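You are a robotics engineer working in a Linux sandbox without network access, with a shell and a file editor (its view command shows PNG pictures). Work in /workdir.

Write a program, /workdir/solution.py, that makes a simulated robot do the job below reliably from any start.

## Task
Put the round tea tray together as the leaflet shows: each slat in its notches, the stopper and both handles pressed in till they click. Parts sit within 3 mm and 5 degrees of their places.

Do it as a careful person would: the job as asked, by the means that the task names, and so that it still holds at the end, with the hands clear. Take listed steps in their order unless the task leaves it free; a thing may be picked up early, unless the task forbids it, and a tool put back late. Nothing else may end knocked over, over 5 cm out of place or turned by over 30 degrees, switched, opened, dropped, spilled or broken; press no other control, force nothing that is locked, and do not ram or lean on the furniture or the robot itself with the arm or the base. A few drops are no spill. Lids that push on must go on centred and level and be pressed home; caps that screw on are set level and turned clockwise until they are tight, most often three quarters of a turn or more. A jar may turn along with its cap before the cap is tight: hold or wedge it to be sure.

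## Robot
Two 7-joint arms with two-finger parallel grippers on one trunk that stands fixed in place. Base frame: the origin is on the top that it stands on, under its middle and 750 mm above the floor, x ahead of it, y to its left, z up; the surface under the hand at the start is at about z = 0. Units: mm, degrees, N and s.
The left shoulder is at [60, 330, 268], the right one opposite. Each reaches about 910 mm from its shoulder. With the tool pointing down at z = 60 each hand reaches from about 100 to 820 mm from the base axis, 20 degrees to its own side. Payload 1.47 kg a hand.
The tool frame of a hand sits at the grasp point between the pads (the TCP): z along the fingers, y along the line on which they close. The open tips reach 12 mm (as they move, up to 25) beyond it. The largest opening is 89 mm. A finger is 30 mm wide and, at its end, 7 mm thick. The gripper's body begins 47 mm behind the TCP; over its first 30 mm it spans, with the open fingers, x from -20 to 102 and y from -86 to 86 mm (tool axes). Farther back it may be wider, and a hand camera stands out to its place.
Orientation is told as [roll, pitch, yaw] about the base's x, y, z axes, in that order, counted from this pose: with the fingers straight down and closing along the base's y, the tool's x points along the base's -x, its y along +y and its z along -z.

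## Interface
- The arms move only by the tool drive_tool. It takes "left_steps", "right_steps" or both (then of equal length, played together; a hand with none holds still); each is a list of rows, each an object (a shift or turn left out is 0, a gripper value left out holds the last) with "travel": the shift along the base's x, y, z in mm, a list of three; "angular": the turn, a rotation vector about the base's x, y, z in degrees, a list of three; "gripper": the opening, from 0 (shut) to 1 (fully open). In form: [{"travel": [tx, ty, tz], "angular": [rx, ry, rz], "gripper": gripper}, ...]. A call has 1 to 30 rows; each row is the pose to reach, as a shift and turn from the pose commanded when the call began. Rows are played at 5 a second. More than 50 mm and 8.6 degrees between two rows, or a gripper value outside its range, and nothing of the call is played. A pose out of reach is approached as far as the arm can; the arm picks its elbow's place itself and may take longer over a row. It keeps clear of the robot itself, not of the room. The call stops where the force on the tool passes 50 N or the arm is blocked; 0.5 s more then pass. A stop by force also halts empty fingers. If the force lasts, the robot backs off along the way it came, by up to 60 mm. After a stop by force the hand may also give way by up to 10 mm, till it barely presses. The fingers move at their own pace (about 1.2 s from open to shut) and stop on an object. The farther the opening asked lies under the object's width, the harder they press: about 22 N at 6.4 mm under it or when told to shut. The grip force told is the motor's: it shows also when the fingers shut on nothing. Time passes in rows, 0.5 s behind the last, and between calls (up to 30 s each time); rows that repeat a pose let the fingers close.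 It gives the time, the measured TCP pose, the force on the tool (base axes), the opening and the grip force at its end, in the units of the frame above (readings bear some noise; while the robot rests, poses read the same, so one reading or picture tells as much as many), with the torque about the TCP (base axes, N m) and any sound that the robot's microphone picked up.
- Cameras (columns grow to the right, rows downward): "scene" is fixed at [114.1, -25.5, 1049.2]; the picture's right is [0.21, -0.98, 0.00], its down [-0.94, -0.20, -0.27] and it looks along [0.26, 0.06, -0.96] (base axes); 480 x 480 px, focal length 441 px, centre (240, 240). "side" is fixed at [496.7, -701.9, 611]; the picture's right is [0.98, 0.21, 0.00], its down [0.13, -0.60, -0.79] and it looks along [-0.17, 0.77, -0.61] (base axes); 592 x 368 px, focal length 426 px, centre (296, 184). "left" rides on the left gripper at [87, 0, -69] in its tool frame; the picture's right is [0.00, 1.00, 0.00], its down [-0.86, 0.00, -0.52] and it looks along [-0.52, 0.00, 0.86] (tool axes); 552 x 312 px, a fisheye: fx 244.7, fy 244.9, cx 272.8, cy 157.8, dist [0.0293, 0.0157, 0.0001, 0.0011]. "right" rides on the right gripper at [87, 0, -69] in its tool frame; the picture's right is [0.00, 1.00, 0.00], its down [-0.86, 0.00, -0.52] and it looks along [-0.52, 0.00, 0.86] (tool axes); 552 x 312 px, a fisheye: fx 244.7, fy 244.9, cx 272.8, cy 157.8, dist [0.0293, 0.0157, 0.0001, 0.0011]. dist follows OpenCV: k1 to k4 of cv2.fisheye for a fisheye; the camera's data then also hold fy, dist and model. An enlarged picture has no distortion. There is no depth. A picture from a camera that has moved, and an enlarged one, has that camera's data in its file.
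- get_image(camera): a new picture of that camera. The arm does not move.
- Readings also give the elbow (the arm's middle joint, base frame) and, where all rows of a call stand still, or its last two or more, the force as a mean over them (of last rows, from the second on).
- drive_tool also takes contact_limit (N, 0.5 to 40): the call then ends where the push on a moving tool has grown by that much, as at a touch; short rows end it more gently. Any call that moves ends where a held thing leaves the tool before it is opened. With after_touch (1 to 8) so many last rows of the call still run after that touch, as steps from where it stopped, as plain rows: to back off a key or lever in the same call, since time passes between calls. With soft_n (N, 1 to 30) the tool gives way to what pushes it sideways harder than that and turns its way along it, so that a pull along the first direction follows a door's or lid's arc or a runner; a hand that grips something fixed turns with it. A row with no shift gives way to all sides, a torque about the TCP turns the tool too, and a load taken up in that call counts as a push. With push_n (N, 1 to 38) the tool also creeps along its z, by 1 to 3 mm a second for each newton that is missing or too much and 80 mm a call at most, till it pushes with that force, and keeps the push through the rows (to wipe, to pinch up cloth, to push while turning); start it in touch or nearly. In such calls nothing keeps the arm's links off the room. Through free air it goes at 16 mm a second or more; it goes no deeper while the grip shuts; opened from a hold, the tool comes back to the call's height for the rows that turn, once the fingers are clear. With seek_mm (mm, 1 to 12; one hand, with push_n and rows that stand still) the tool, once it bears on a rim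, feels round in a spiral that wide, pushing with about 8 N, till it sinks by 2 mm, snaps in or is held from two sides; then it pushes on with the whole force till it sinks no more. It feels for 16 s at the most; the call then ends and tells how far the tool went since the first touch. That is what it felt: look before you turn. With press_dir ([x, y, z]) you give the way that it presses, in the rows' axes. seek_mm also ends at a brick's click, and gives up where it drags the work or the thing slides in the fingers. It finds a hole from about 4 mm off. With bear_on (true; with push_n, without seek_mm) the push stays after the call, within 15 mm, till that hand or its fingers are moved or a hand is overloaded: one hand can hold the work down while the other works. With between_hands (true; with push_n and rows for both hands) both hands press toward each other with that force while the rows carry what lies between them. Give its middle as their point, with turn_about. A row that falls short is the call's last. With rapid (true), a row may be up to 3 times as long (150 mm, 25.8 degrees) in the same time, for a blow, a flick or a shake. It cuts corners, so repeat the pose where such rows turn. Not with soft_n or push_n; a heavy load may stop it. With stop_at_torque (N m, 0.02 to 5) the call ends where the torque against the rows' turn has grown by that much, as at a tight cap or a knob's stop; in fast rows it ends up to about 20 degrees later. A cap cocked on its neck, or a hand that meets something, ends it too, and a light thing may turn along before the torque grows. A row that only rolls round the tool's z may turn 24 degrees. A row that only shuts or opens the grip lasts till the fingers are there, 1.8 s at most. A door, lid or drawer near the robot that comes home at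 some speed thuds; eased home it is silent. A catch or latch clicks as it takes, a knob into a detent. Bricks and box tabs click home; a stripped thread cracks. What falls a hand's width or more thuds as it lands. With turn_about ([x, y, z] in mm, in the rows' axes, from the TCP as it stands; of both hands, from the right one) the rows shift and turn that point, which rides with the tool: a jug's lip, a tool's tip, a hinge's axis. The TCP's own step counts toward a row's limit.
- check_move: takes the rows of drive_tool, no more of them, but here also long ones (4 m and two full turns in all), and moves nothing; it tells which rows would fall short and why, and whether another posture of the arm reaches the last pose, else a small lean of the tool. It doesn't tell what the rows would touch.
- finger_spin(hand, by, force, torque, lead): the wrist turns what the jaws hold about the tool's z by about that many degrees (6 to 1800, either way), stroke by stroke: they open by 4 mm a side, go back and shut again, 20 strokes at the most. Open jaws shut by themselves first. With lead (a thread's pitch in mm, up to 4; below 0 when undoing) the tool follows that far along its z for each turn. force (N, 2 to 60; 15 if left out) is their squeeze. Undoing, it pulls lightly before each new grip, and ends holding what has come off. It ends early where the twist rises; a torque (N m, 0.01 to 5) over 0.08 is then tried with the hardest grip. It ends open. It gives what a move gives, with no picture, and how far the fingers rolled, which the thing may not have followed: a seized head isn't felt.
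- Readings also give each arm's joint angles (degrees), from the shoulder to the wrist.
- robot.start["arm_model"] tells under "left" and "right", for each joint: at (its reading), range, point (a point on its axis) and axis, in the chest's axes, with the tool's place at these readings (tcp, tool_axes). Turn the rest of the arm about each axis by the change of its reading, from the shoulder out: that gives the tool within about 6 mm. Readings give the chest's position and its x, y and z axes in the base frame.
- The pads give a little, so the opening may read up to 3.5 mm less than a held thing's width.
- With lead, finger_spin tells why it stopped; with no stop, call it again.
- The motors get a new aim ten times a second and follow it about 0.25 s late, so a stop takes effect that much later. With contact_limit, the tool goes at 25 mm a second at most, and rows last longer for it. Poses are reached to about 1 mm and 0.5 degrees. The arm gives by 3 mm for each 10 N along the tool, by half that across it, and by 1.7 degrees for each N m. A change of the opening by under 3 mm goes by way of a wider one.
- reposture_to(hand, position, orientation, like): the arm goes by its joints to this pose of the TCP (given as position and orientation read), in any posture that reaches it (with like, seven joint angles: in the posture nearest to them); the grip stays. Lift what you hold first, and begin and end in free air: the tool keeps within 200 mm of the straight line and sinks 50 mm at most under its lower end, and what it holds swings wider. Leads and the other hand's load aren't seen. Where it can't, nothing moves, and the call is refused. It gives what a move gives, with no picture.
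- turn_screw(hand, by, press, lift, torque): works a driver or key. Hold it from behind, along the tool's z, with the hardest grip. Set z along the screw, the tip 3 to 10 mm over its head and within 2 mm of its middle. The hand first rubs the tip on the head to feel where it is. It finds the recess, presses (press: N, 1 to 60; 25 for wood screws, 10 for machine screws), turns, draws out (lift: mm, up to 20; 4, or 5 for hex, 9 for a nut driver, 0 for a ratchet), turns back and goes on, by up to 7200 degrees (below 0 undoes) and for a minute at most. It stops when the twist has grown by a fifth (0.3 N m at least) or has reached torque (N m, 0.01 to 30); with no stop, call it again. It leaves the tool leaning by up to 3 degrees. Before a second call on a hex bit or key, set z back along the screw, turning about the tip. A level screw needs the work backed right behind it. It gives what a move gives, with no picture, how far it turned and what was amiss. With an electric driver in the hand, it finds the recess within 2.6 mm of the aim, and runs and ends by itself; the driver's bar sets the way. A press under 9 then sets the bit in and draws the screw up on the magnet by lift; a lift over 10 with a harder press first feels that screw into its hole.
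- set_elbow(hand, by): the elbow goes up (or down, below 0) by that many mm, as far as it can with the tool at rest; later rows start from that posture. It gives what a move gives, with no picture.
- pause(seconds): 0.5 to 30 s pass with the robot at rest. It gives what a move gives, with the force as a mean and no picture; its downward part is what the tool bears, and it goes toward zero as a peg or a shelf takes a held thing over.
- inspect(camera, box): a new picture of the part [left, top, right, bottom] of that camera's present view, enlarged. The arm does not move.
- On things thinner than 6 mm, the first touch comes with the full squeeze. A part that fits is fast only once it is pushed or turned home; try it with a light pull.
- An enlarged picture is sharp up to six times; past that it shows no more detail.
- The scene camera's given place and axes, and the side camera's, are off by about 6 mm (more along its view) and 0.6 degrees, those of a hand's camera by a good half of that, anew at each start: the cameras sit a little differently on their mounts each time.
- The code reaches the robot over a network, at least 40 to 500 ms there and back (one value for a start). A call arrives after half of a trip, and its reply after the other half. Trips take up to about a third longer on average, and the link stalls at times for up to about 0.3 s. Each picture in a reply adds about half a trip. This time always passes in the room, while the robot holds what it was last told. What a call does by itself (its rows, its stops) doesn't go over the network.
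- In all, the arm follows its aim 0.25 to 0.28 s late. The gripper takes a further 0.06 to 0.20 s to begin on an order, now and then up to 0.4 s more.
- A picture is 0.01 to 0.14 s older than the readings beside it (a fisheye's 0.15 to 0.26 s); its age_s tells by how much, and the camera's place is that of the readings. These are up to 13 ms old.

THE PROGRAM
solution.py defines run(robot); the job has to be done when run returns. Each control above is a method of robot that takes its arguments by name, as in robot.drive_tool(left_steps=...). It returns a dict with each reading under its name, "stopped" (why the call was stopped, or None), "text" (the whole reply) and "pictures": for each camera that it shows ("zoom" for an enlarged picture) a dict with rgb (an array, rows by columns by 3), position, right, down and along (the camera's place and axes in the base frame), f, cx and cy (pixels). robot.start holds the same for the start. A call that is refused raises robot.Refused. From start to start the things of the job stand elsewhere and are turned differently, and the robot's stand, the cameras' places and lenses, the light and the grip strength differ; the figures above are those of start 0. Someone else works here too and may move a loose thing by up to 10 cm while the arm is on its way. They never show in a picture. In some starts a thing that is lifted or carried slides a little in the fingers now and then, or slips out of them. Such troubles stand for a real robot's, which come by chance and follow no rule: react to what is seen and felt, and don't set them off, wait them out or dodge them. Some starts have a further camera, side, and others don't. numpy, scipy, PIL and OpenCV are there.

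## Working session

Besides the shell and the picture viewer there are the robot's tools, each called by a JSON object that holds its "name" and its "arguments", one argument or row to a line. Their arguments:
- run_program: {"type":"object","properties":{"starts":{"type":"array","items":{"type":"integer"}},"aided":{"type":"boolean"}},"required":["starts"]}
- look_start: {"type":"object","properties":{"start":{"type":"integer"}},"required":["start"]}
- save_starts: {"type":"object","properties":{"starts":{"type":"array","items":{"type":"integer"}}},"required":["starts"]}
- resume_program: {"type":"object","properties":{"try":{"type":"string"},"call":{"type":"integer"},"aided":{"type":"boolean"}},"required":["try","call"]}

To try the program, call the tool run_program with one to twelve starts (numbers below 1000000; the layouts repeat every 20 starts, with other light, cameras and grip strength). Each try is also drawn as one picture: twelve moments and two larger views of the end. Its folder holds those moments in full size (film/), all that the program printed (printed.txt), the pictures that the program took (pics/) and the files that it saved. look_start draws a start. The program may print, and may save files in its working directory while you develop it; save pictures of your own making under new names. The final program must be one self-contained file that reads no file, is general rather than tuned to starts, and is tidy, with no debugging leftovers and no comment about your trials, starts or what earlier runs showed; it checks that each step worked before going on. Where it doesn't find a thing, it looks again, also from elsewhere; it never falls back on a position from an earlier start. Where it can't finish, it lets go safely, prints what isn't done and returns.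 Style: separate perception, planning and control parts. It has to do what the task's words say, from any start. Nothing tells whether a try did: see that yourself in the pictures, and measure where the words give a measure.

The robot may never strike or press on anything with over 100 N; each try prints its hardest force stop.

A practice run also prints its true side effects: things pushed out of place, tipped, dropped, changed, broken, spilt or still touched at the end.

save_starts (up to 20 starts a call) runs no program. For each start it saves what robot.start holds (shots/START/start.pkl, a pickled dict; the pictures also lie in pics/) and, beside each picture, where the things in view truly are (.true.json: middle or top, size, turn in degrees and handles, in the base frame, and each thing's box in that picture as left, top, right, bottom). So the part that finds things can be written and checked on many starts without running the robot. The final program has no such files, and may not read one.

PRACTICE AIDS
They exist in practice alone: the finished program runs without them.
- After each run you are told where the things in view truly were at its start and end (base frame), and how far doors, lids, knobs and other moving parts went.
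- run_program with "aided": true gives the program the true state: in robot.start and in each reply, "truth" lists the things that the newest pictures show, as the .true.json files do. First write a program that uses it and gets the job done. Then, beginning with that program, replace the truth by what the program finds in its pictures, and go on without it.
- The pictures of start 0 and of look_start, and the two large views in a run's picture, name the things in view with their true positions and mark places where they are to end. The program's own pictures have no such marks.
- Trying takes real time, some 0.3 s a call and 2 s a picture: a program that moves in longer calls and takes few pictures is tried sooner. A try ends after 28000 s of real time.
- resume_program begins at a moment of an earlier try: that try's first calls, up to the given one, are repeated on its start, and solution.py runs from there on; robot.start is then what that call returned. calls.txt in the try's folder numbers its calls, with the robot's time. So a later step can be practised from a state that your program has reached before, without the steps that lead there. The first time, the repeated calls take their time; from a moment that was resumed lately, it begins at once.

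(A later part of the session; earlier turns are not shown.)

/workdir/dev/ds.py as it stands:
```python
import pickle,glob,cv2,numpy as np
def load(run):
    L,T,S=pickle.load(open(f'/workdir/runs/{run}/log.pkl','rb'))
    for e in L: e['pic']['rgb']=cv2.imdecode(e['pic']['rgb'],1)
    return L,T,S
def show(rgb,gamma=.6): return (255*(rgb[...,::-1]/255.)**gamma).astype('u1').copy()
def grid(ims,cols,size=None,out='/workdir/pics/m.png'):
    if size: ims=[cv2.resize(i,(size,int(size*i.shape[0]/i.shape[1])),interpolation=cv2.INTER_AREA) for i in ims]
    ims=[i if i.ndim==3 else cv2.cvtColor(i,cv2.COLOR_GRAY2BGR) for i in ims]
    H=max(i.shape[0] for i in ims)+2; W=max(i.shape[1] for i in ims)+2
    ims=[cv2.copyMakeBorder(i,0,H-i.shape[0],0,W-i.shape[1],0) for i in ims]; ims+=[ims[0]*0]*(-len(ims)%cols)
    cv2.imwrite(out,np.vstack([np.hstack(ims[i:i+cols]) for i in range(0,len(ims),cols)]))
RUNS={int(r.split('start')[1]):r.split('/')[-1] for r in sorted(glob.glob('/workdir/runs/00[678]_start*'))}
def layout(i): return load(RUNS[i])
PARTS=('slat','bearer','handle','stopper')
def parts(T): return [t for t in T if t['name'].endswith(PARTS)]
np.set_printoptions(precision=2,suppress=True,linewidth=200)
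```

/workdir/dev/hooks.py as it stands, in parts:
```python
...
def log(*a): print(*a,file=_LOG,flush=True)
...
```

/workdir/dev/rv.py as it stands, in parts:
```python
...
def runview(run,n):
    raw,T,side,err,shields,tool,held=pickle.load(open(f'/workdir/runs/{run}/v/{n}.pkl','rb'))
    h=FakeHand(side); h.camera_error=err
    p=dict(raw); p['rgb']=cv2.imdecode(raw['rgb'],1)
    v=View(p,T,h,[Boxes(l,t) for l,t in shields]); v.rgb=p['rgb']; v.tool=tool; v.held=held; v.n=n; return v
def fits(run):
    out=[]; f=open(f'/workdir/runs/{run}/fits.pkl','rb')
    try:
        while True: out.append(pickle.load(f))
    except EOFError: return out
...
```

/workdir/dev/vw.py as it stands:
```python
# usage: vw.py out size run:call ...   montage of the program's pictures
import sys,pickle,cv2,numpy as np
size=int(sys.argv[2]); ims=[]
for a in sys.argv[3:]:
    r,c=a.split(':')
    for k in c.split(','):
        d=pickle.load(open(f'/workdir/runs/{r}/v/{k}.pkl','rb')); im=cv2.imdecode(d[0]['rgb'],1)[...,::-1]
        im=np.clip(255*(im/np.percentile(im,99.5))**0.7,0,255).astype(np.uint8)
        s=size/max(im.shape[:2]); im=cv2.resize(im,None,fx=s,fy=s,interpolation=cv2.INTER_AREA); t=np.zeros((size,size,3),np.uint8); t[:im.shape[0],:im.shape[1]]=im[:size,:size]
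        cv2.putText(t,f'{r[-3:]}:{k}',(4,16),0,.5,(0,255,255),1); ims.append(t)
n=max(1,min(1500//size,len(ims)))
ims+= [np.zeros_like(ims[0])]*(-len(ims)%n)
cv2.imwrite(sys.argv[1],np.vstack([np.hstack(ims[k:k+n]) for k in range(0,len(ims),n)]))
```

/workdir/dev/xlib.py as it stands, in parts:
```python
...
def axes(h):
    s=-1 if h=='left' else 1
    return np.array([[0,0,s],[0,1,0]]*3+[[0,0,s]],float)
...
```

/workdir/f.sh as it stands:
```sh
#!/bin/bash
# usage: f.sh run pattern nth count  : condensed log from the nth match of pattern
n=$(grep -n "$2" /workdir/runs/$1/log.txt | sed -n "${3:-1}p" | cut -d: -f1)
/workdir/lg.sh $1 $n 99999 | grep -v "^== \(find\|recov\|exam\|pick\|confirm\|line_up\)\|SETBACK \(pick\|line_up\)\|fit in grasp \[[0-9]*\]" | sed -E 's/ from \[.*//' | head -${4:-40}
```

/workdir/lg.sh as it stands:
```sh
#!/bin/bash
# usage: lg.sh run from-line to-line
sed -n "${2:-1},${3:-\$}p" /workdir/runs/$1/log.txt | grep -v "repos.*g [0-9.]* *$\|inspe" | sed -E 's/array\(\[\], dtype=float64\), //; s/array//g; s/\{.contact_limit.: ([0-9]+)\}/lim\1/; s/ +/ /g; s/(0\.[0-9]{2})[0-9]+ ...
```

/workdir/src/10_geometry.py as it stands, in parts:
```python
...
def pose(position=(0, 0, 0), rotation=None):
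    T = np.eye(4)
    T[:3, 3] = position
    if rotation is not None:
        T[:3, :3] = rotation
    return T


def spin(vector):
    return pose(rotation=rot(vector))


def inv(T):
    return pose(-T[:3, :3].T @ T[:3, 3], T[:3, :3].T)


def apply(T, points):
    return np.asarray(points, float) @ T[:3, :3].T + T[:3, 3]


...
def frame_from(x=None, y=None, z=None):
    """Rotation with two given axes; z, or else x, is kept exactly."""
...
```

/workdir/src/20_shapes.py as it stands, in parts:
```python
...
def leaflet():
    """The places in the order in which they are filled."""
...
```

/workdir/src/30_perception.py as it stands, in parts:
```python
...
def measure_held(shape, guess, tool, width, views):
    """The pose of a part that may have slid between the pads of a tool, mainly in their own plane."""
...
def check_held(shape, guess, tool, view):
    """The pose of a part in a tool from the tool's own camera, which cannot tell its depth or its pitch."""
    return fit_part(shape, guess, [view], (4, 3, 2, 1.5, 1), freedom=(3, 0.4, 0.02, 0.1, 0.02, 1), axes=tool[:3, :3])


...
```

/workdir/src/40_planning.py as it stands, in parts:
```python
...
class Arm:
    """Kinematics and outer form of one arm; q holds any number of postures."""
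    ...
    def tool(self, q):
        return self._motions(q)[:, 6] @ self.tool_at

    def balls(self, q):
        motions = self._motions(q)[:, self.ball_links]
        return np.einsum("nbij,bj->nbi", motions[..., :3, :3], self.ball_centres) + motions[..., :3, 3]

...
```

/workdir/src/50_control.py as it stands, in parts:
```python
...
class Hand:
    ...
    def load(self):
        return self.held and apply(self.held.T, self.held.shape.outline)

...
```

View /tmp/a.png

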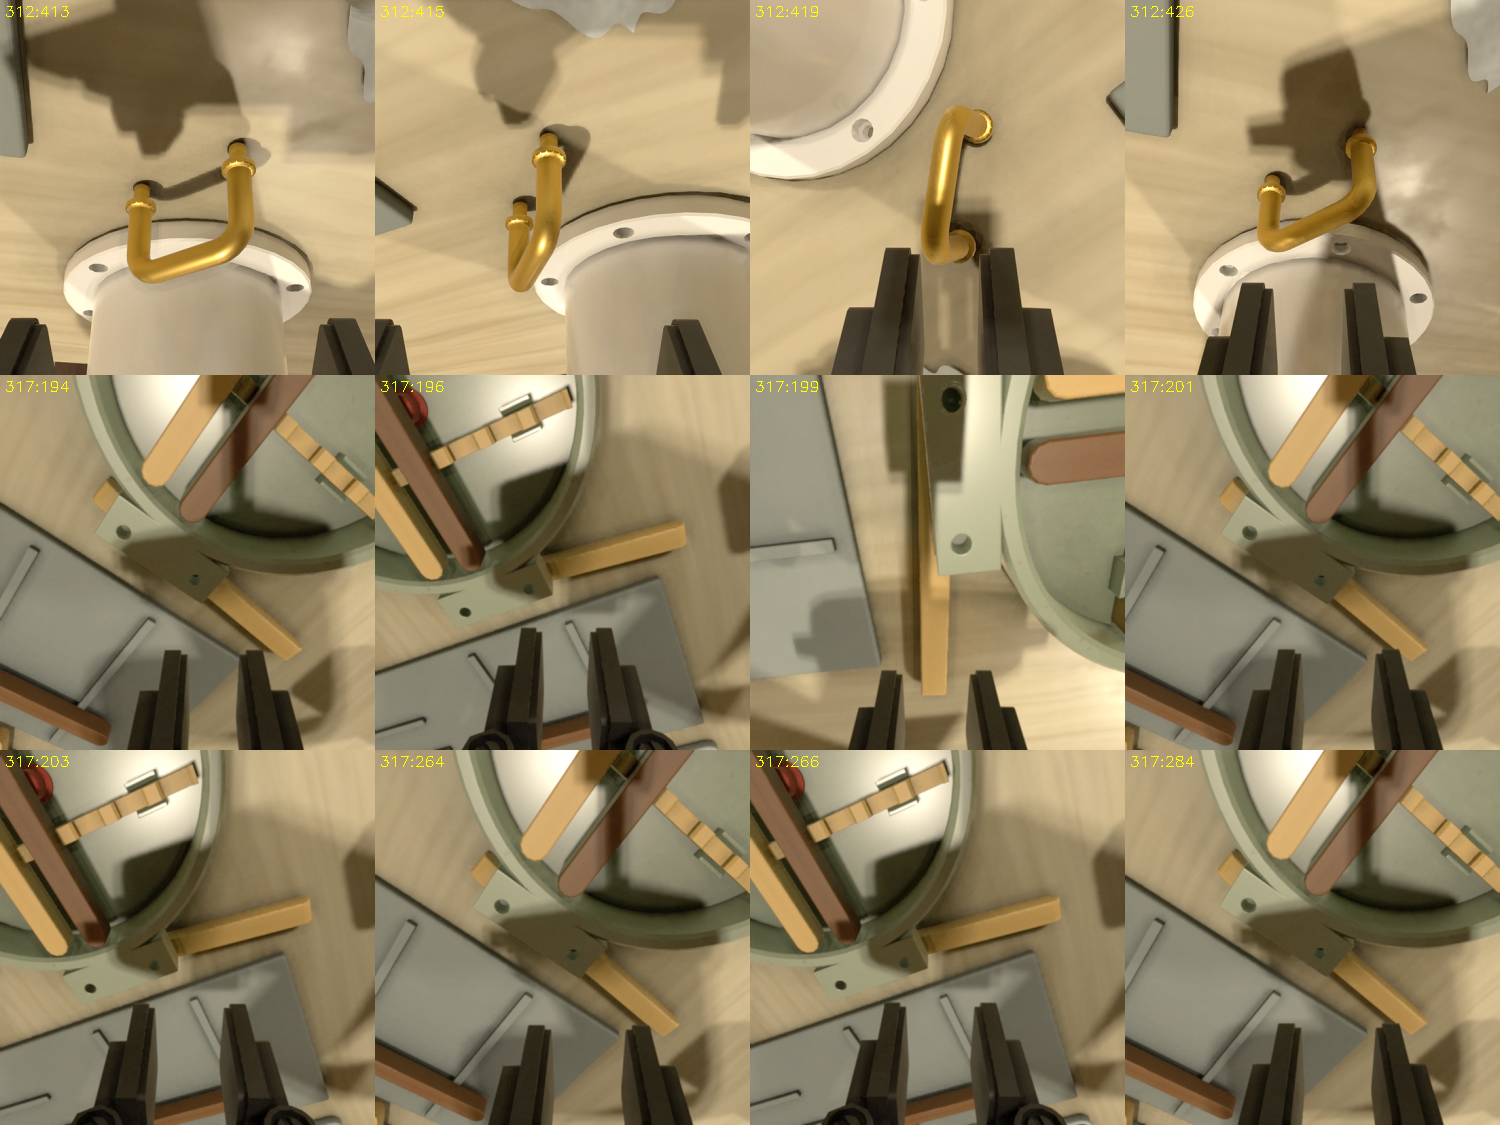

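```bash
cd /workdir && grep -n -B8 -A3 "forearm" runs/021_start309/log.txt | head -40 | cut -c1-330; ls runs/021_start309 runs/021_start309/film
```

```text
264-== find_part   [real 730 cpu 68]
265-  #167 t=353 repos l   -> [247.5, 286.8, 154.6] F [-0.1, -0.1, 0.5] o 16.1 g 0.0  
266-  #168 t=353 inspe l  {'box': [205, 24, 367, 235]}  
267-  #169 t=356 repos l   -> [234.6, 272.9, 154.3] F [0.3, 0.7, -0.4] o 16.1 g 0.0  
268-  #170 t=356 inspe l  {'box': [164, 29, 349, 233]}  
269- measure_part [168, 170] long pale slat [228.9 289.5  19.2] yaw 140.9 pitch -0.9 roll -1.4 s 0.71 l 471 0.9s
270-== pick long pale slat[228.9 289.5  19.2]  long pale slat[23.  0. 35.] [real 744 cpu 70]
271-  #171 t=360 drive l (2, array([], dtype=float64), 0.24719101123595505)  -> [234.7, 272.9, 154.4] F [0.1, 0.6, -0.4] o 22.0 g 0.1  
272:  #172 t=363 repos l   -> [237.3, 280.9, 97.9] F [0.8, -0.8, 0.7] o 22.0 g 0.1 stopped : the arm was blocked {'the left forearm leant on something, up to 21 N': '', 'stops so far': 1, 'stopped (left hand)': 'the arm was blocked; the commanded pose is now the measured one'}
273:      TEXT the left forearm leant on something, up to 21 N | stops so far: 1 | stopped (left hand): the arm was blocked; the commanded pose is now the measured one
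274-   SETBACK pick Setback the left hand was held up
275-== recover  [real 752 cpu 71]
276-== find_part   [real 752 cpu 71]
--
321-== find_part   [real 839 cpu 75]
322-  #199 t=417 repos l   -> [246.7, 286.0, 154.8] F [0.5, 0.2, 0.1] o 17.2 g 0.0  {'stops so far': 1}
323-  #200 t=417 inspe l  {'box': [206, 23, 366, 236]}  
324-  #201 t=420 repos l   -> [234.3, 272.2, 154.8] F [0.1, 0.5, 0.7] o 17.2 g 0.0  {'stops so far': 1}
325-  #202 t=420 inspe l  {'box': [166, 29, 350, 234]}  
326- measure_part [200, 202] long pale slat [229.  289.6  19.3] yaw 140.8 pitch -1.0 roll -1.5 s 0.71 l 470 0.7s
327-== pick long pale slat[229.  289.6  19.3]  long pale slat[-23.   0.  35.] [real 852 cpu 76]
328-  #203 t=424 drive l (2, array([], dtype=float64), 0.24719101123595505)  -> [234.3, 272.2, 154.7] F [-0.4, 0.1, -0.1] o 22.1 g 0.2  {'stops so far': 1}
329:  #204 t=426 repos l   -> [236.8, 280.7, 98.3] F [-0.6, 0.1, -0.5] o 22.1 g 0.1 stopped : the arm was blocked (forearm on something outside) {'the left forearm leant on something, up to 17 N': '', 'stops so far': 2, 'stopped (left hand)': 'the arm was blocked (forearm on something outside); the commanded pose is now the meas
330:      TEXT the left forearm leant on something, up to 17 N | stops so far: 2 | stopped (left hand): the arm was blocked (forearm on something outside); the commanded pose is now the measured one
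331-   SETBACK pick Setback the left hand was held up
332-== recover  [real 859 cpu 77]
333-== find_part   [real 859 cpu 77]
334:  #205 t=428 repos l   -> [247.7, 285.0, 155.0] F [0.3, 0.5, 0.0] o 22.1 g 0.0  {'the left forearm leant on something, up to 13 N': '', 'stops so far': 2}
335-  #206 t=428 inspe l  {'box': [206, 25, 366, 237]}  
336-  #207 t=431 repos l   -> [234.4, 271.4, 155.0] F [0.5, 0.0, 0.0] o 22.1 g 0.0  {'stops so far': 2}
337-  #208 t=431 inspe l  {'box': [165, 30, 350, 234]}  
338- measure_part [206, 208] long pale slat [229.1 289.6  19.3] yaw 140.8 pitch -1.0 roll -1.8 s 0.71 l 451 0.8s
339-== pick long pale slat[229.1 289.6  19.3]  long pale slat[-23.   0.  35.] [real 870 cpu 79]
340-  #209 t=435 drive l (2, array([], dtype=float64), 0.24719101123595505)  -> [234.4, 271.4, 155.0] F [-0.6, -0.1, -0.7] o 22.1 g 0.1  {'stops so far': 2}
341:  #210 t=437 repos l   -> [236.7, 280.4, 99.9] F [-0.3, -0.2, 0.1] o 22.1 g 0.1 stopped : the arm was blocked (forearm on something outside) {'the left forearm leant on something, up to 22 N': '', 'stops so far': 3, 'stopped (left hand)': 'the arm was blocked (forearm on something outside); the commanded pose is now the meas
342:      TEXT the left forearm leant on something, up to 22 N | stops so far: 3 | stopped (left hand): the arm was blocked (forearm on something outside); the commanded pose is now the measured one
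343-   SETBACK pick Setback the left hand was held up
344-== recover  [real 876 cpu 79]
345-== find_part   [real 876 cpu 80]
346:  #211 t=440 repos l   -> [247.1, 285.1, 154.7] F [0.2, -0.1, 0.3] o 22.1 g 0.0  {'the left forearm leant on something, up to 6 N': '', 'stops so far': 3}
runs/021_start309:
calls.txt
film
film.png
fits.pkl
log.txt
pics
printed.txt
solution.py
state_117.pkl
state_142.pkl
state_166.pkl
state_198.pkl
state_62.pkl
state_87.pkl
v

runs/021_start309/film:
00_0s.png
01_25s.png
02_50s.png
03_74s.png
04_125s.png
05_161s.png
06_204s.png
07_257s.png
08_319s.png
09_377s.png
10_468s.png
11_552s.png
```

```bash
cd /workdir && ./f.sh 021_start311 "== fill short dark" 1 95
```

```text
== fill short dark slat[46. 0. 35.]
 m_part [257, 259] short dark slat [422.7 320.8 13.7] yaw 167.0 pitch -4.9 roll 5.4 s 0.58 l 474
 #260 l (2, 0.24) -> [429.6, 309.2, 137.4] F [0.4, -0.7, 0.0] o 22.3 
== grasp left T [421.2 323.5 38.3] yaw -13.0 pitch 4.9 roll 174.6 grip (13, 0.0, [0., 0., 24.7]) short dark slat[422.7 320.8 13.7]
 fit in grasp [257, 259, 262] short dark slat [422.5 320.8 14.5] yaw 166.7 pitch -5.6 roll 7.6 s 0.50 l 472
 #263 l (5, [2.2, -4.4, -38.7]) lim5 -> [419.9, 325.3, 53.0] F [0.0, -0.4, 1.4] o 22.3 
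 #264 l (11, [0.9, -1.5, -13.9]) lim3 -> [421.2, 323.8, 39.6] F [0.6, 0.5, -0.6] o 22.3 
 #265 l (2, 0.0) -> [421.2, 323.9, 39.7] F [0.5, 0.4, -0.4] o 13.7 
 #266 l (2, 0.19) -> [421.2, 323.9, 39.6] F [-0.2, -0.4, -0.3] o 17.1 
 #267 l (2, 0.0) -> [421.4, 324.1, 39.8] F [0.1, 0.1, 0.1] o 13.6 
 #268 l (2, 0.19) -> [421.4, 324.0, 38.6] F [0.5, -0.3, 0.1] o 17.7 
 #269 l (2, 0.0) -> [420.9, 323.3, 38.9] F [0.3, 0.4, -0.1] o 13.7 
 #270 l (2, 0.19) -> [420.9, 323.3, 38.8] F [-0.3, 0.8, 0.1] o 17.4 
 #271 l (2, 0.0) -> [421.1, 323.6, 39.1] F [0.4, -0.3, 0.8] o 13.6 
 #272 l (2, 0.19) -> [421.1, 323.6, 39.1] F [-0.1, -0.2, -0.2] o 17.1 
 #273 l (2, 0.0) -> [421.1, 323.7, 39.1] F [0.4, 0.7, 0.9] o 13.7 
 #274 l (8, [0., 0., 9.]) lim8 -> [420.6, 323.6, 47.8] F [0.0, 0.5, -0.4] o 13.7 
 #275 l (8, [0., 0., 54.3]) lim8 -> [421.2, 323.7, 102.4] F [0.2, 0.0, -0.1] o 13.7 
== pass_over left short dark slat[46. 0. 35.]
 #276 r (2, 0.24) -> [309.9, -329.7, 337.4] F [0.5, -1.3, -0.2] o 22.6 
 m_held [280, 281] short dark slat [291.8 -0.5 130.5] yaw -19.3 pitch 2.3 roll 39.5 s 0.45 l 347
 held [-2.3 -0.4 25.5] yaw -179.4 pitch -1.8 roll -95.5 14.0
 #282 r (4, [11., 28.5, -18.3]) -> [307.0, -55.8, 189.9] F [0.8, 0.5, -0.7] o 22.6 
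 #283 r (5, [8.7, 21.2, -27.8]) lim4 -> [316.3, -34.4, 162.1] F [0.4, -0.2, 0.3] o 22.6 
 #284 r (8, [3.4, 8.3, -10.8]) lim3 -> [318.5, -26.5, 151.0] F [-0.8, 0.2, 0.1] o 22.6 
 #285 r (2, 0.0) -> [318.5, -26.8, 150.7] F [0.0, -1.4, 0.3] o 14.8 
 #286 l (2, 0.25) -> [295.4, 17.1, 148.4] F [-0.4, -0.4, -0.2] o 22.4 
 #287 l (6, [5.9, 16.7, 17.7]) lim6 -> [301.4, 34.2, 165.4] F [0.1, -0.2, 0.8] o 22.4 
 #288 l (4, [11.9, 33.3, 35.4]) -> [313.5, 67.6, 201.3] F [0.9, 0.3, 0.3] o 22.4 
 m_held [291] short dark slat [348.1 11.4 68.] yaw 89.7 pitch 20.3 roll 0.2 s 0.52 l 253
 check_held [] short dark slat [347.8 -2.3 70.6] yaw 88.5 pitch -0.0 roll 0.2 s 0.42 l 246
 m_held [291, 293, 296] short dark slat [347.3 -0.9 70.3] yaw 88.2 pitch 0.3 roll 0.4 s 0.40 l 345
 held [-35.2 -0.5 25.] yaw 0.9 pitch -0.3 roll -179.8 13
 m_tub [291] [301.6 0.4 0.2] yaw -0.0 pitch 0.0 roll -0.0 s 0.79 l 321
== insert right short dark slat[46. 0. 35.] [348.3 35.5 60.] yaw 89.9 pitch -0.3 roll 179.8
 #297 r (2, [-0.1, 0.7, -0.1]) -> [348.2, 34.7, 95.5] F [0.1, -0.8, -0.3] o 14.5 
 #298 r (6, [0., 0., -25.6]) lim4 -> [348.2, 34.9, 70.3] F [0.0, -0.3, -0.3] o 14.5 
 #299 r (15, [0., 0., -14.]) lim6 -> [348.1, 36.1, 65.1] F [-1.3, 0.4, 0.7] o 14.5 row 10 : TOUCH 
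 #300 r (6, [0., 0., -2.5]) -> [348.3, 36.5, 65.0] F [-1.3, 0.4, 4.2] o 14.5 
 #301 r (3, [0., 0., 6.]) -> [348.5, 34.9, 68.8] F [0.0, 0.3, 0.5] o 14.5 
 #302 r (2, [-1.1, 0.4, -0.1]) -> [347.2, 35.5, 68.2] F [0.3, -0.5, 0.2] o 14.5 
 #303 r (14, [0., 0., -12.5]) lim6 -> [347.9, 36.5, 65.1] F [0.0, 0.2, 0.5] o 14.5 row 8 : TOUCH 
 #304 r (6, [0., 0., -2.5]) -> [347.9, 36.4, 65.0] F [-0.7, -0.4, 3.6] o 14.5 
 #305 r (3, [0., 0., 6.]) -> [347.6, 36.0, 69.1] F [-0.4, -0.3, -0.7] o 14.5 
 #306 r (2, [-0.7, -0.4, -0.1]) -> [346.4, 35.7, 69.0] F [0.5, 0.0, 0.3] o 14.5 
 #307 r (14, [0., 0., -12.5]) lim6 -> [346.4, 36.2, 65.3] F [0.7, -0.2, -0.4] o 14.5 row 8 : TOUCH 
 #308 r (6, [0., 0., -2.5]) -> [346.6, 36.1, 65.2] F [0.3, -0.5, 3.5] o 14.5 
 #309 r (3, [0., 0., 5.8]) -> [346.3, 35.3, 68.3] F [-1.3, -0.6, 0.0] o 14.5 
 #310 r (2, [1.8, 1.8, -0.1]) -> [348.0, 36.9, 68.4] F [-0.5, -2.0, 0.3] o 14.5 
 #311 r (14, [0., 0., -12.5]) lim6 -> [347.8, 36.8, 65.1] F [-0.4, -0.8, 0.6] o 14.5 row 7 : TOUCH 
 #312 r (6, [0., 0., -2.5]) -> [348.0, 37.0, 64.7] F [-1.9, -4.2, 4.6] o 14.5 
 #313 r (3, [0., 0., 6.3]) -> [348.0, 37.3, 68.3] F [-1.7, -2.0, -0.7] o 14.5 
 #314 r (2, [-0.5, -1.1, -0.4]) -> [348.6, 35.9, 68.8] F [-0.6, 0.7, 0.0] o 14.5 
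 #315 r (14, [0., 0., -12.5]) lim6 -> [347.8, 36.2, 64.8] F [-0.6, 0.0, 0.4] o 14.5 row 9 : TOUCH 
 #316 r (6, [0., 0., -2.5]) -> [347.9, 36.3, 64.5] F [-0.2, 0.2, 5.3] o 14.5 
 #317 r (3, [0., 0., 6.5]) -> [347.9, 35.9, 68.6] F [0.2, 0.4, 0.8] o 14.5 
 #318 r (2, [0.5, -0.7, -0.3]) -> [348.7, 35.8, 68.5] F [0.3, -0.7, 0.5] o 14.5 
 SETBACK insert Setback it did not go in
 #319 r (5, [0., 0., 24.3]) lim8 -> [348.4, 35.3, 92.4] F [-0.7, 0.6, -0.3] o 14.5 
 m_held [322] short dark slat [348.3 8.7 68.8] yaw 90.0 pitch 16.0 roll -0.1 s 0.50 l 253
 check_held [] short dark slat [347.9 -1.3 70.9] yaw 88.7 pitch -0.0 roll 0.1 s 0.36 l 251
 m_held [322, 324, 327] short dark slat [348. -0.3 69.8] yaw 88.8 pitch 0.2 roll -0.3 s 0.45 l 343
 held [-35.5 -0.3 26.] yaw 0.9 pitch -0.5 roll 179.8 13
 m_tub [322] [301.6 0.3 0.1] yaw -0.1 pitch 0.0 roll -0.0 s 0.77 l 315
== insert right short dark slat[46. 0. 35.] [348.4 35.9 60.9] yaw 89.8 pitch -0.5 roll -179.8
 #328 r (2, [0.1, 0.4, -0.4]) -> [347.7, 35.8, 95.3] F [0.6, 0.6, 0.3] o 14.5 
 #329 r (6, [0., 0., -24.6]) lim4 -> [348.5, 35.3, 70.6] F [-1.5, -0.4, -1.0] o 14.5 
 #330 r (16, [0., 0., -14.]) lim6 -> [348.0, 36.5, 64.3] F [0.2, 0.0, 1.6] o 14.5 row 12 : TOUCH 
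 #331 r (6, [0., 0., -2.5]) -> [348.2, 36.6, 64.1] F [-2.2, 0.2, 3.5] o 14.5 
 #332 r (3, [0., 0., 7.8]) -> [348.5, 35.3, 69.9] F [-0.3, -0.7, -0.2] o 14.5 
 #333 r (2, [-1.2, 0.1, -0.2]) -> [347.2, 35.7, 69.6] F [-0.6, -0.8, -0.1] o 14.5 
 #334 r (14, [0., 0., -12.5]) lim6 -> [347.7, 36.2, 64.3] F [-1.1, 0.5, 1.2] o 14.5 row 11 : TOUCH 
 #335 r (6, [0., 0., -2.5]) -> [347.9, 36.4, 64.0] F [0.0, 1.0, 3.4] o 14.5 
 #336 r (3, [0., 0., 7.9]) -> [346.9, 36.0, 69.4] F [-0.1, 0.1, -0.5] o 14.5 
 #337 r (2, [-0.6, -0.1, -0.3]) -> [347.0, 36.0, 69.3] F [-0.2, -0.4, -1.6] o 14.5 
 #338 r (14, [0., 0., -12.5]) lim6 -> [347.3, 36.7, 63.3] F [0.1, -0.4, -0.8] o 14.5 row 11 : TOUCH 
 #339 r (2, 0.20) -> [346.6, 35.7, 63.7] F [-0.6, -0.2, 0.0] o 18.1 
 #340 r (6, [0.1, 0.2, 25.]) lim6 -> [346.4, 36.6, 88.9] F [0.0, 0.4, 0.0] o 18.1 
 #341 r (3, [0., 0., 35.]) -> [347.0, 36.0, 123.4] F [-0.3, 0.0, 0.4] o 18.1 
 m_tub [342, 345] [301.4 0.1 0.1] yaw -0.1 pitch 0.0 roll -0.0 s 0.80 l 558
 m_tub [342, 345] [301.4 0.1 0.1] yaw -0.1 pitch 0.0 roll -0.0 s 0.80 l 558
 m_fitted [342, 345] short dark slat [346.9 -2.2 37.8] yaw 88.6 pitch 0.6 roll -0.0 s 0.38 l 484
 m_tub [342, 345, 347, 349] [301.7 0.3 0.1] yaw -0.2 pitch 0.0 roll -0.0 s 0.78 l 566
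 m_tub [342, 345, 347, 349] [301.7 0.3 0.1] yaw -0.2 pitch 0.0 roll -0.0 s 0.78 l 566
 m_fitted [342, 345, 347, 349] short dark slat [348. -0.4 38.2] yaw 89.8 pitch -2.6 roll -0.0 s 0.46 l 479
== fill short dark slat[-46. 0. 35.]
 m_part [352, 354] short dark slat [323.7 341.2 18.] yaw 95.5 pitch 3.2 roll 3.1 s 0.60 l 458
 #355 l (2, 0.24) -> [330.7, 331.4, 145.1] F [0.0, -0.7, -0.2] o 22.4 
== grasp left T [325.1 339.9 42.7] yaw -84.5 pitch -3.2 roll 176.9 grip (13, 0.0, [0., 0., 24.7]) short dark slat[323.7 341.2 18.]
 fit in grasp [352, 354, 357] short dark slat [322.8 341.2 16.2] yaw 96.6 pitch 1.3 roll 0.2 s 0.54 l 485
 #358 l (5, [-2.8, 1.7, -35.7]) lim5 -> [325.1, 339.6, 54.8] F [0.2, 0.2, 0.1] o 22.4 
 #359 l (11, [-0.8, 0.7, -14.]) lim3 -> [324.3, 340.0, 41.0] F [-0.3, 0.6, -0.6] o 22.4 
 #360 l (2, 0.0) -> [324.3, 339.9, 41.0] F [0.3, 0.5, -0.3] o 13.1 
 #361 l (8, [0., 0., 9.]) lim8 -> [324.3, 339.7, 49.5] F [1.3, -0.2, -0.6] o 13.1 
 #362 l (7, [0., 0., 47.9]) lim8 -> [324.2, 340.1, 97.8] F [0.5, -0.2, -0.6] o 13.1 
```

```bash
cd /workdir && cat > /tmp/op.py <<'E'
import re,glob,sys
for f in sorted(glob.glob('/workdir/runs/02*/log.txt')):
    out=[];cur=None
    for l in open(f):
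        m=re.match(r'== (grasp|pass_over) (\w)',l)
        if m:
            nm=re.search(r'(longest dark|long pale|short dark|short pale) slat',l)
            g=re.search(r'grip \((\d+)',l)
            cur=None
            if nm: cur=[]; out.append((m.group(1)[0]+m.group(2)+''.join(w[0] for w in nm.group(1).split())+(g.group(1) if g else ''),cur))
        elif l.startswith('=='):
            if not l.startswith('== examine'): cur=None
        elif cur is not None and re.search(r'float64\), 0\.0\)',l):
            cur.append(re.search(r' o ([\d.]+)',l).group(1))
    print(f.split('/')[3],' '.join(a+':'+'/'.join(b) for a,b in out if b))
E
python /tmp/op.py; python dev/vw.py /tmp/a.png 375 021_start311:257,259,262,280,281,291,342,345
```

```text
021_start301 glld13:12.7 gllp13:13.4/13.3 gllp13:13.0 glsd13:13.2 glsd13:13.1 glsp13:13.1 glsp13:13.2
021_start302 glld13:13.0 gllp13:13.3/13.1 gllp13:13.1 glsd13:13.4/12.9 glsd13:13.1 glsp13:13.3/13.2 glsp14:14.1 plsp:13.1
021_start304 glld13:13.2 gllp13:12.7 gllp14:13.9 pllp:13.4 glsd13:13.2 glsd13:13.2 glsp13:13.2 glsp13:12.8
021_start306 
021_start308 
021_start309 glld13:12.6 gllp13:13.3/13.1
021_start310 glld13:12.9 gllp13:13.3/13.3 gllp13:13.0 glsd13:13.3/12.7 glsd13:13.0 glsp13:13.3/13.1 glsp13:13.4/13.3
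021_start311 glld13:13.0 gllp13:12.9 gllp13:12.9 glsd13:13.7/13.6/13.7/13.6/13.7 plsd:14.8 glsd13:13.1 glsp13:13.3/13.1 glsp13:13.3/12.9 glsd14:0.0 glsd14:0.0 glsd13:13.4/13.1
021_start312 glld13:13.1 gllp13:13.3/13.3 gllp13:13.1 glsd13:13.3/13.3 glsd13:13.6/13.3/13.1 glsp13:13.5/13.6/13.8/13.5/13.3/13.3/13.4 glsp13:13.1
021_start313 glld13:13.0 gllp14:14.0 pllp:13.0 gllp13:13.2 glsd13:13.6/13.5/12.8 glsd13:13.5/13.3/13.2 glsp13:13.3/13.2 glsp14:13.9 plsp:13.3
021_start314 glld13:13.2 gllp13:13.0 gllp13:13.2 glsd13:13.0 glsd13:13.7/13.6/13.4/13.5/13.5/13.6/13.4 plsd:14.7 glsp13:13.0 glsp13:13.3/13.0 grsd14:14.7 prsd:13.1
021_start317 glld13:13.2 gllp13:12.8
```

View /tmp/a.png

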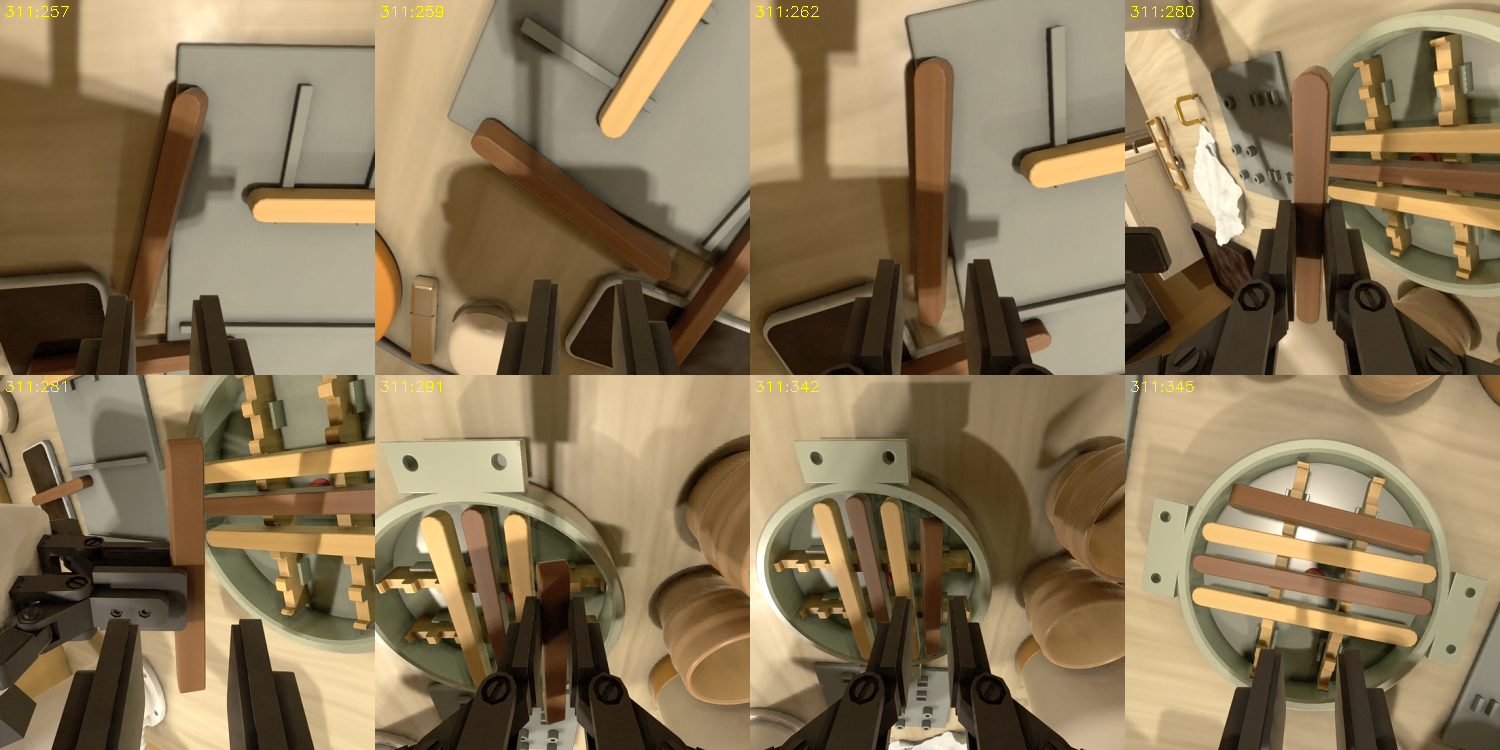

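```bash
cd /workdir && cat dev/env.py | head -30; cat > dev/t_roll.py <<'E'
from rv import *
import glob,os
by={p.shape.name:p.shape for p in leaflet()}
for d in sorted(glob.glob('/workdir/runs/021_*')):
    run=os.path.basename(d); out=[]
    for name,ns,sh,T in fits(run):
        if name=='measure_held' and sh.endswith('slat') and len(ns)<=2:
            vs=[runview(run,n) for n in ns]; v=vs[0]
            if not v.held: continue
            shape=by[sh]; exp=v.tool@v.held[1]
            if len(ns)==1: s=[check_held(shape,exp@spin(r*X),v.tool,v).support for r in(0,90)]
            else: s=[measure_held(shape,exp@spin(r*X),v.tool,14,vs).support for r in(0,90)]
            out.append(f"{ns[0]}{'*'*(len(ns)-1)}{''.join(w[0] for w in sh.split()[:2])}{int(v.held[2])}:{s[0]:.2f}/{s[1]:.2f}")
    print(run[-3:],' '.join(out))
E
cd dev && python t_roll.py
```

```text
import sys,time; sys.path.insert(0,'/workdir/dev')
from ds import *
for f in ['00_head','10_geometry','20_shapes','30_perception','40_planning','45_bench']: exec(compile(open(f'/workdir/src/{f}.py').read(),f,'exec'))
cv2.setNumThreads(1)
class FakeHand:
    def __init__(s,side): s.side=side; s.camera_error=np.zeros(6)
def toolT(r,s): return pose(r[s+'_position'],Rotation.from_euler('xyz',r[s+'_orientation'],degrees=True).as_matrix()@TOOL_DOWN)
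def mkview(e,H,mode='mix',S=None):
    p=e['pic']; s=e['side']; C=pose(p['position'],frame_from(x=p['right'],z=p['along'])); Tt=toolT(e['read'],s)
    if mode=='tcp': C=Tt@CAMERA_MOUNT
    if mode=='mix': C=blend(C,Tt@CAMERA_MOUNT,.5)
    if mode=='fk': C=Arm(s,S).tool(np.array(e['read'][s+'_joint angles']))[0]@CAMERA_MOUNT
    v=View(p,C,H[s],[gripper_boxes(e['read'][s+'_opening']).at(Tt)]); v.rgb=p['rgb']; v.e=e; return v
def shift_of(T):
    return np.array([t for t in T if t['name']=='electric kettle'][0]['centre'][:2])-(511,-140)
def hands(): return {s:FakeHand(s) for s in('left','right')}
import os
def calibrated(i,cache=True):
    L,T,S=layout(i); H=hands(); fn=f'/workdir/dev/cal_{i}.pkl'
    if cache and os.path.exists(fn): e,tub=pickle.load(open(fn,'rb'))
    else:
        T0=spot_tub([mkview(e,H) for e in L if e['tag']=='survey' and e['k']==0]); e={}
        for s in H:
            f=measure_tub(T0,[mkview(e,H) for e in L if e['tag']=='tub' and e['side']==s],rough=True,calibrate=True); e[s]=f.mount; tub=f.T
            print(i,s,round(f.support,2),f.T[:2,3]-shift_of(T)-(302,0),end=' ')
        print(); pickle.dump((e,tub),open(fn,'wb'))
    for s in H: H[s].camera_error=e[s]
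    return L,T,S,H,tub
def shape_of(name):
    return {'red drain stopper':STOPPER,'notched bearer':BEARER,'brass handle':HANDLE}.get(name) or [s for s in SLATS if s.name==name][0]
301 182ld13:0.91/0.34 207lp13:0.77/0.36 232lp13:0.75/0.41 255sd13:0.88/0.37 278sd13:0.66/0.49 304sp13:0.46/0.51 333sp13:0.36/0.50
302 154ld13:0.81/0.38 179lp13:0.56/0.30 203lp13:0.67/0.29 228sd13:0.78/0.38 259sd13:0.65/0.34 288sp13:0.44/0.47 320*sp14:0.67/0.42 331sp13:0.49/0.49 342sp13:0.67/0.36
304 151ld13:0.73/0.36 175lp13:0.52/0.32 181lp13:0.62/0.28 210*lp14:0.82/0.50 221lp13:0.65/0.36 247sd13:0.83/0.42 270sd13:0.66/0.36 300sp13:0.50/0.61 333sp13:0.46/0.40
306 
308 
309 157ld13:0.85/0.36 189lp13:0.68/0.36
310 162ld13:0.82/0.35 187lp13:0.52/0.33 218lp13:0.64/0.34 245sd13:0.92/0.34 268sd13:0.63/0.48 296sp13:0.54/0.47 321sp13:0.50/0.53
311 193ld13:0.78/0.32 217lp13:0.60/0.31 240lp13:0.69/0.37 280*sd14:0.45/0.66 291sd13:0.42/0.40 322sd13:0.36/0.68 364sd13:0.67/0.40 394sp13:0.46/0.53 426sp13:0.51/0.44 616sd13:0.64/0.41
312 162ld13:0.61/0.44 193lp13:0.59/0.33 217lp13:0.64/0.38 245sd13:0.86/0.32 272sd13:0.50/0.55 316sp13:0.37/0.42 346sp13:0.50/0.52
313 171ld13:0.84/0.40 196*lp14:0.69/0.41 208lp13:0.54/0.28 232lp13:0.58/0.36 259sd13:0.89/0.35 286sd13:0.73/0.38 316sp13:0.47/0.46 348*sp14:0.92/0.52 359sp13:0.45/0.55
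314 225ld13:0.80/0.26 250lp13:0.67/0.33 275lp13:0.54/0.39 305sd13:0.81/0.36 344*sd14:0.45/0.70 355sd13:0.36/0.65 384sp13:0.46/0.55 415sp13:0.47/0.52 676*sd14:0.62/0.48 687sd13:0.85/0.41
317 159ld13:0.74/0.34 182lp13:0.54/0.32
```

View /workdir/runs/021_start309/film.png

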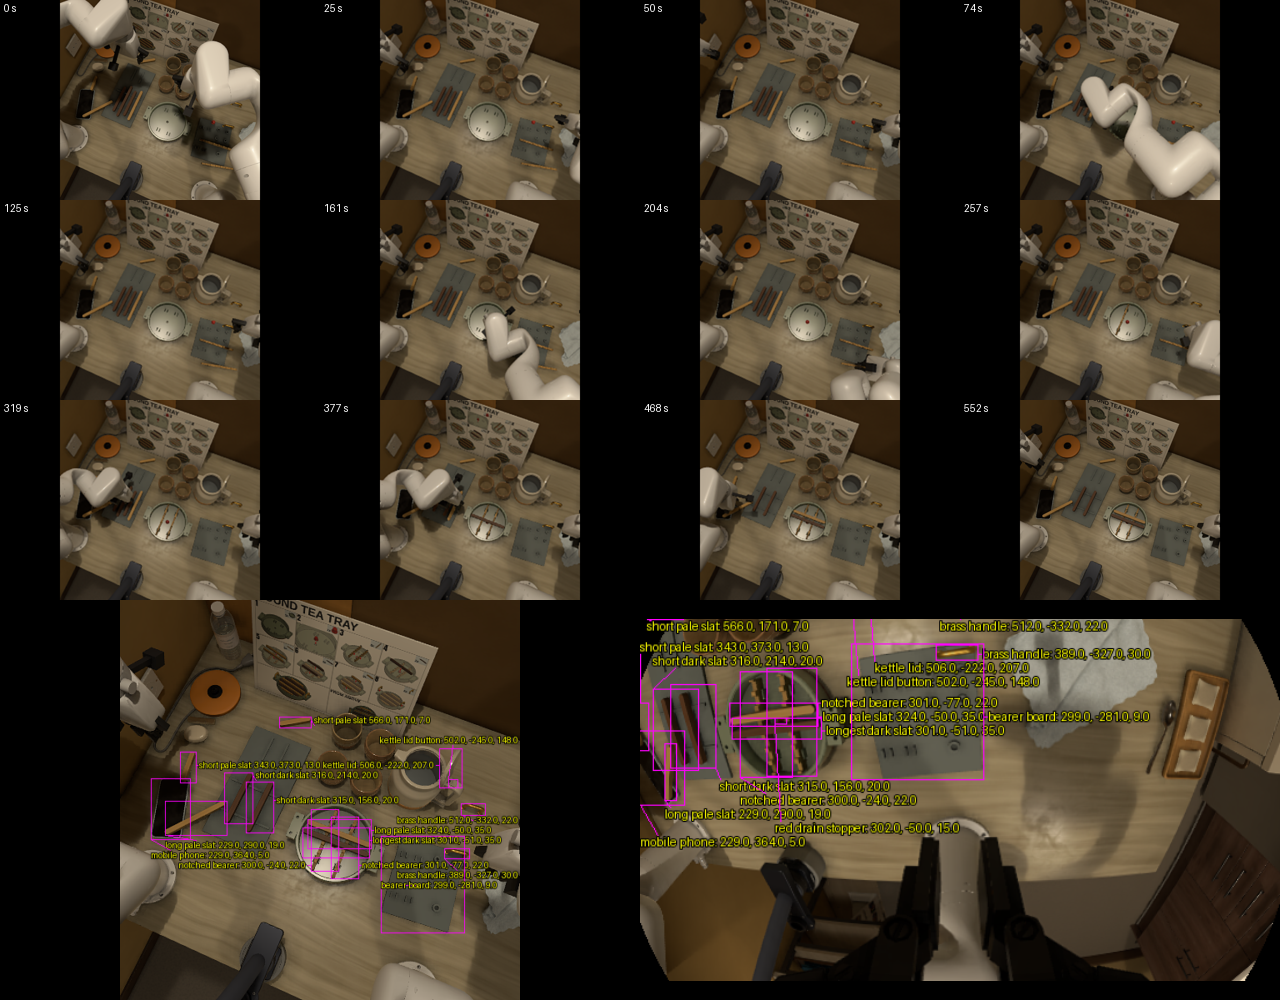

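```bash
cd /workdir && sed -n 168,174p runs/021_start309/calls.txt | cut -c1-400; grep -h "leant\|lean" runs/*/log.txt | grep -o "the [a-z]* [a-z ]* leant on something" | sort | uniq -c; grep -l "leant" runs/*/log.txt; ls shots | head -30 | tr '\n' ' '; ls shots/9 shots/9/pics
```

```text
168 353.5 s inspect
169 356.2 s reposture_to
170 356.6 s inspect
171 360.4 s drive_tool
172 362.9 s reposture_to
173 364.9 s reposture_to
174 367.2 s reposture_to
     32 the left forearm leant on something
runs/021_start309/log.txt
0 1 10 11 12 13 14 15 16 17 18 19 2 3 4 5 6 7 8 9 shots/9:
pics
start.pkl

shots/9/pics:
000_left.json
000_left.png
000_left.true.json
000_right.json
000_right.png
000_right.true.json
000_scene.json
000_scene.png
000_scene.true.json
000_side.json
000_side.png
000_side.true.json
```

```bash
cd /workdir/dev && cat > t_arm.py <<'E'
from env import *
ims=[]
for i,cam in [(int(a.split(':')[0]),a.split(':')[1]) for a in sys.argv[1:]]:
    S=pickle.load(open(f'/workdir/shots/{i}/start.pkl','rb')); p=S['pictures'][cam]
    k=700/max(p['rgb'].shape[:2]); im=cv2.resize(p['rgb'][...,::-1],None,fx=k,fy=k); im=np.ascontiguousarray(np.clip(255*(im/255.)**.7,0,255).astype(np.uint8))
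    C=pose(p['position'],frame_from(x=p['right'],z=p['along']))
    for s in('left','right'):
        a=Arm(s,S); q=np.array(S[s+'_joint angles']); B=apply(inv(C),a.balls(q)[0])
        for b,r,l in zip(B,a.radii,a.ball_links):
            if 0<l<6 and b[2]>50: cv2.circle(im,tuple(int(k*v) for v in np.array([p['cx'],p['cy']])+p['f']*b[:2]/b[2]),int(k*p['f']*r/b[2]),[(0,0,255),(255,0,0),(0,160,0),(255,0,255),(0,200,255)][l-1],1)
    t=np.zeros((700,700,3),np.uint8); t[:im.shape[0],:im.shape[1]]=im[:700,:700]; ims.append(t)
cv2.imwrite('/tmp/a.png',np.vstack([np.hstack(ims[k:k+2]) for k in range(0,len(ims),2)]))
print(a.points.round(),a.axes.round(2),a.at)
E
python t_arm.py 0:scene 9:scene 0:side 9:side
```

```text
[[  60. -330.  268.]
 [  60. -330.  268.]
 [  30. -368.  557.]
 [  75. -343.  565.]
 [ 379. -169.  537.]
 [ 379. -169.  537.]
 [ 444. -130.  440.]] [[ 0.    0.    1.  ]
 [-0.78  0.62  0.  ]
 [-0.1  -0.13  0.99]
 [-0.49  0.87  0.06]
 [ 0.82  0.49 -0.3 ]
 [-0.51  0.86 -0.  ]
 [-0.   -0.   -1.  ]] [  51.39   -9.57  -22.15  116.18   -3.77   72.73 -149.34]
```

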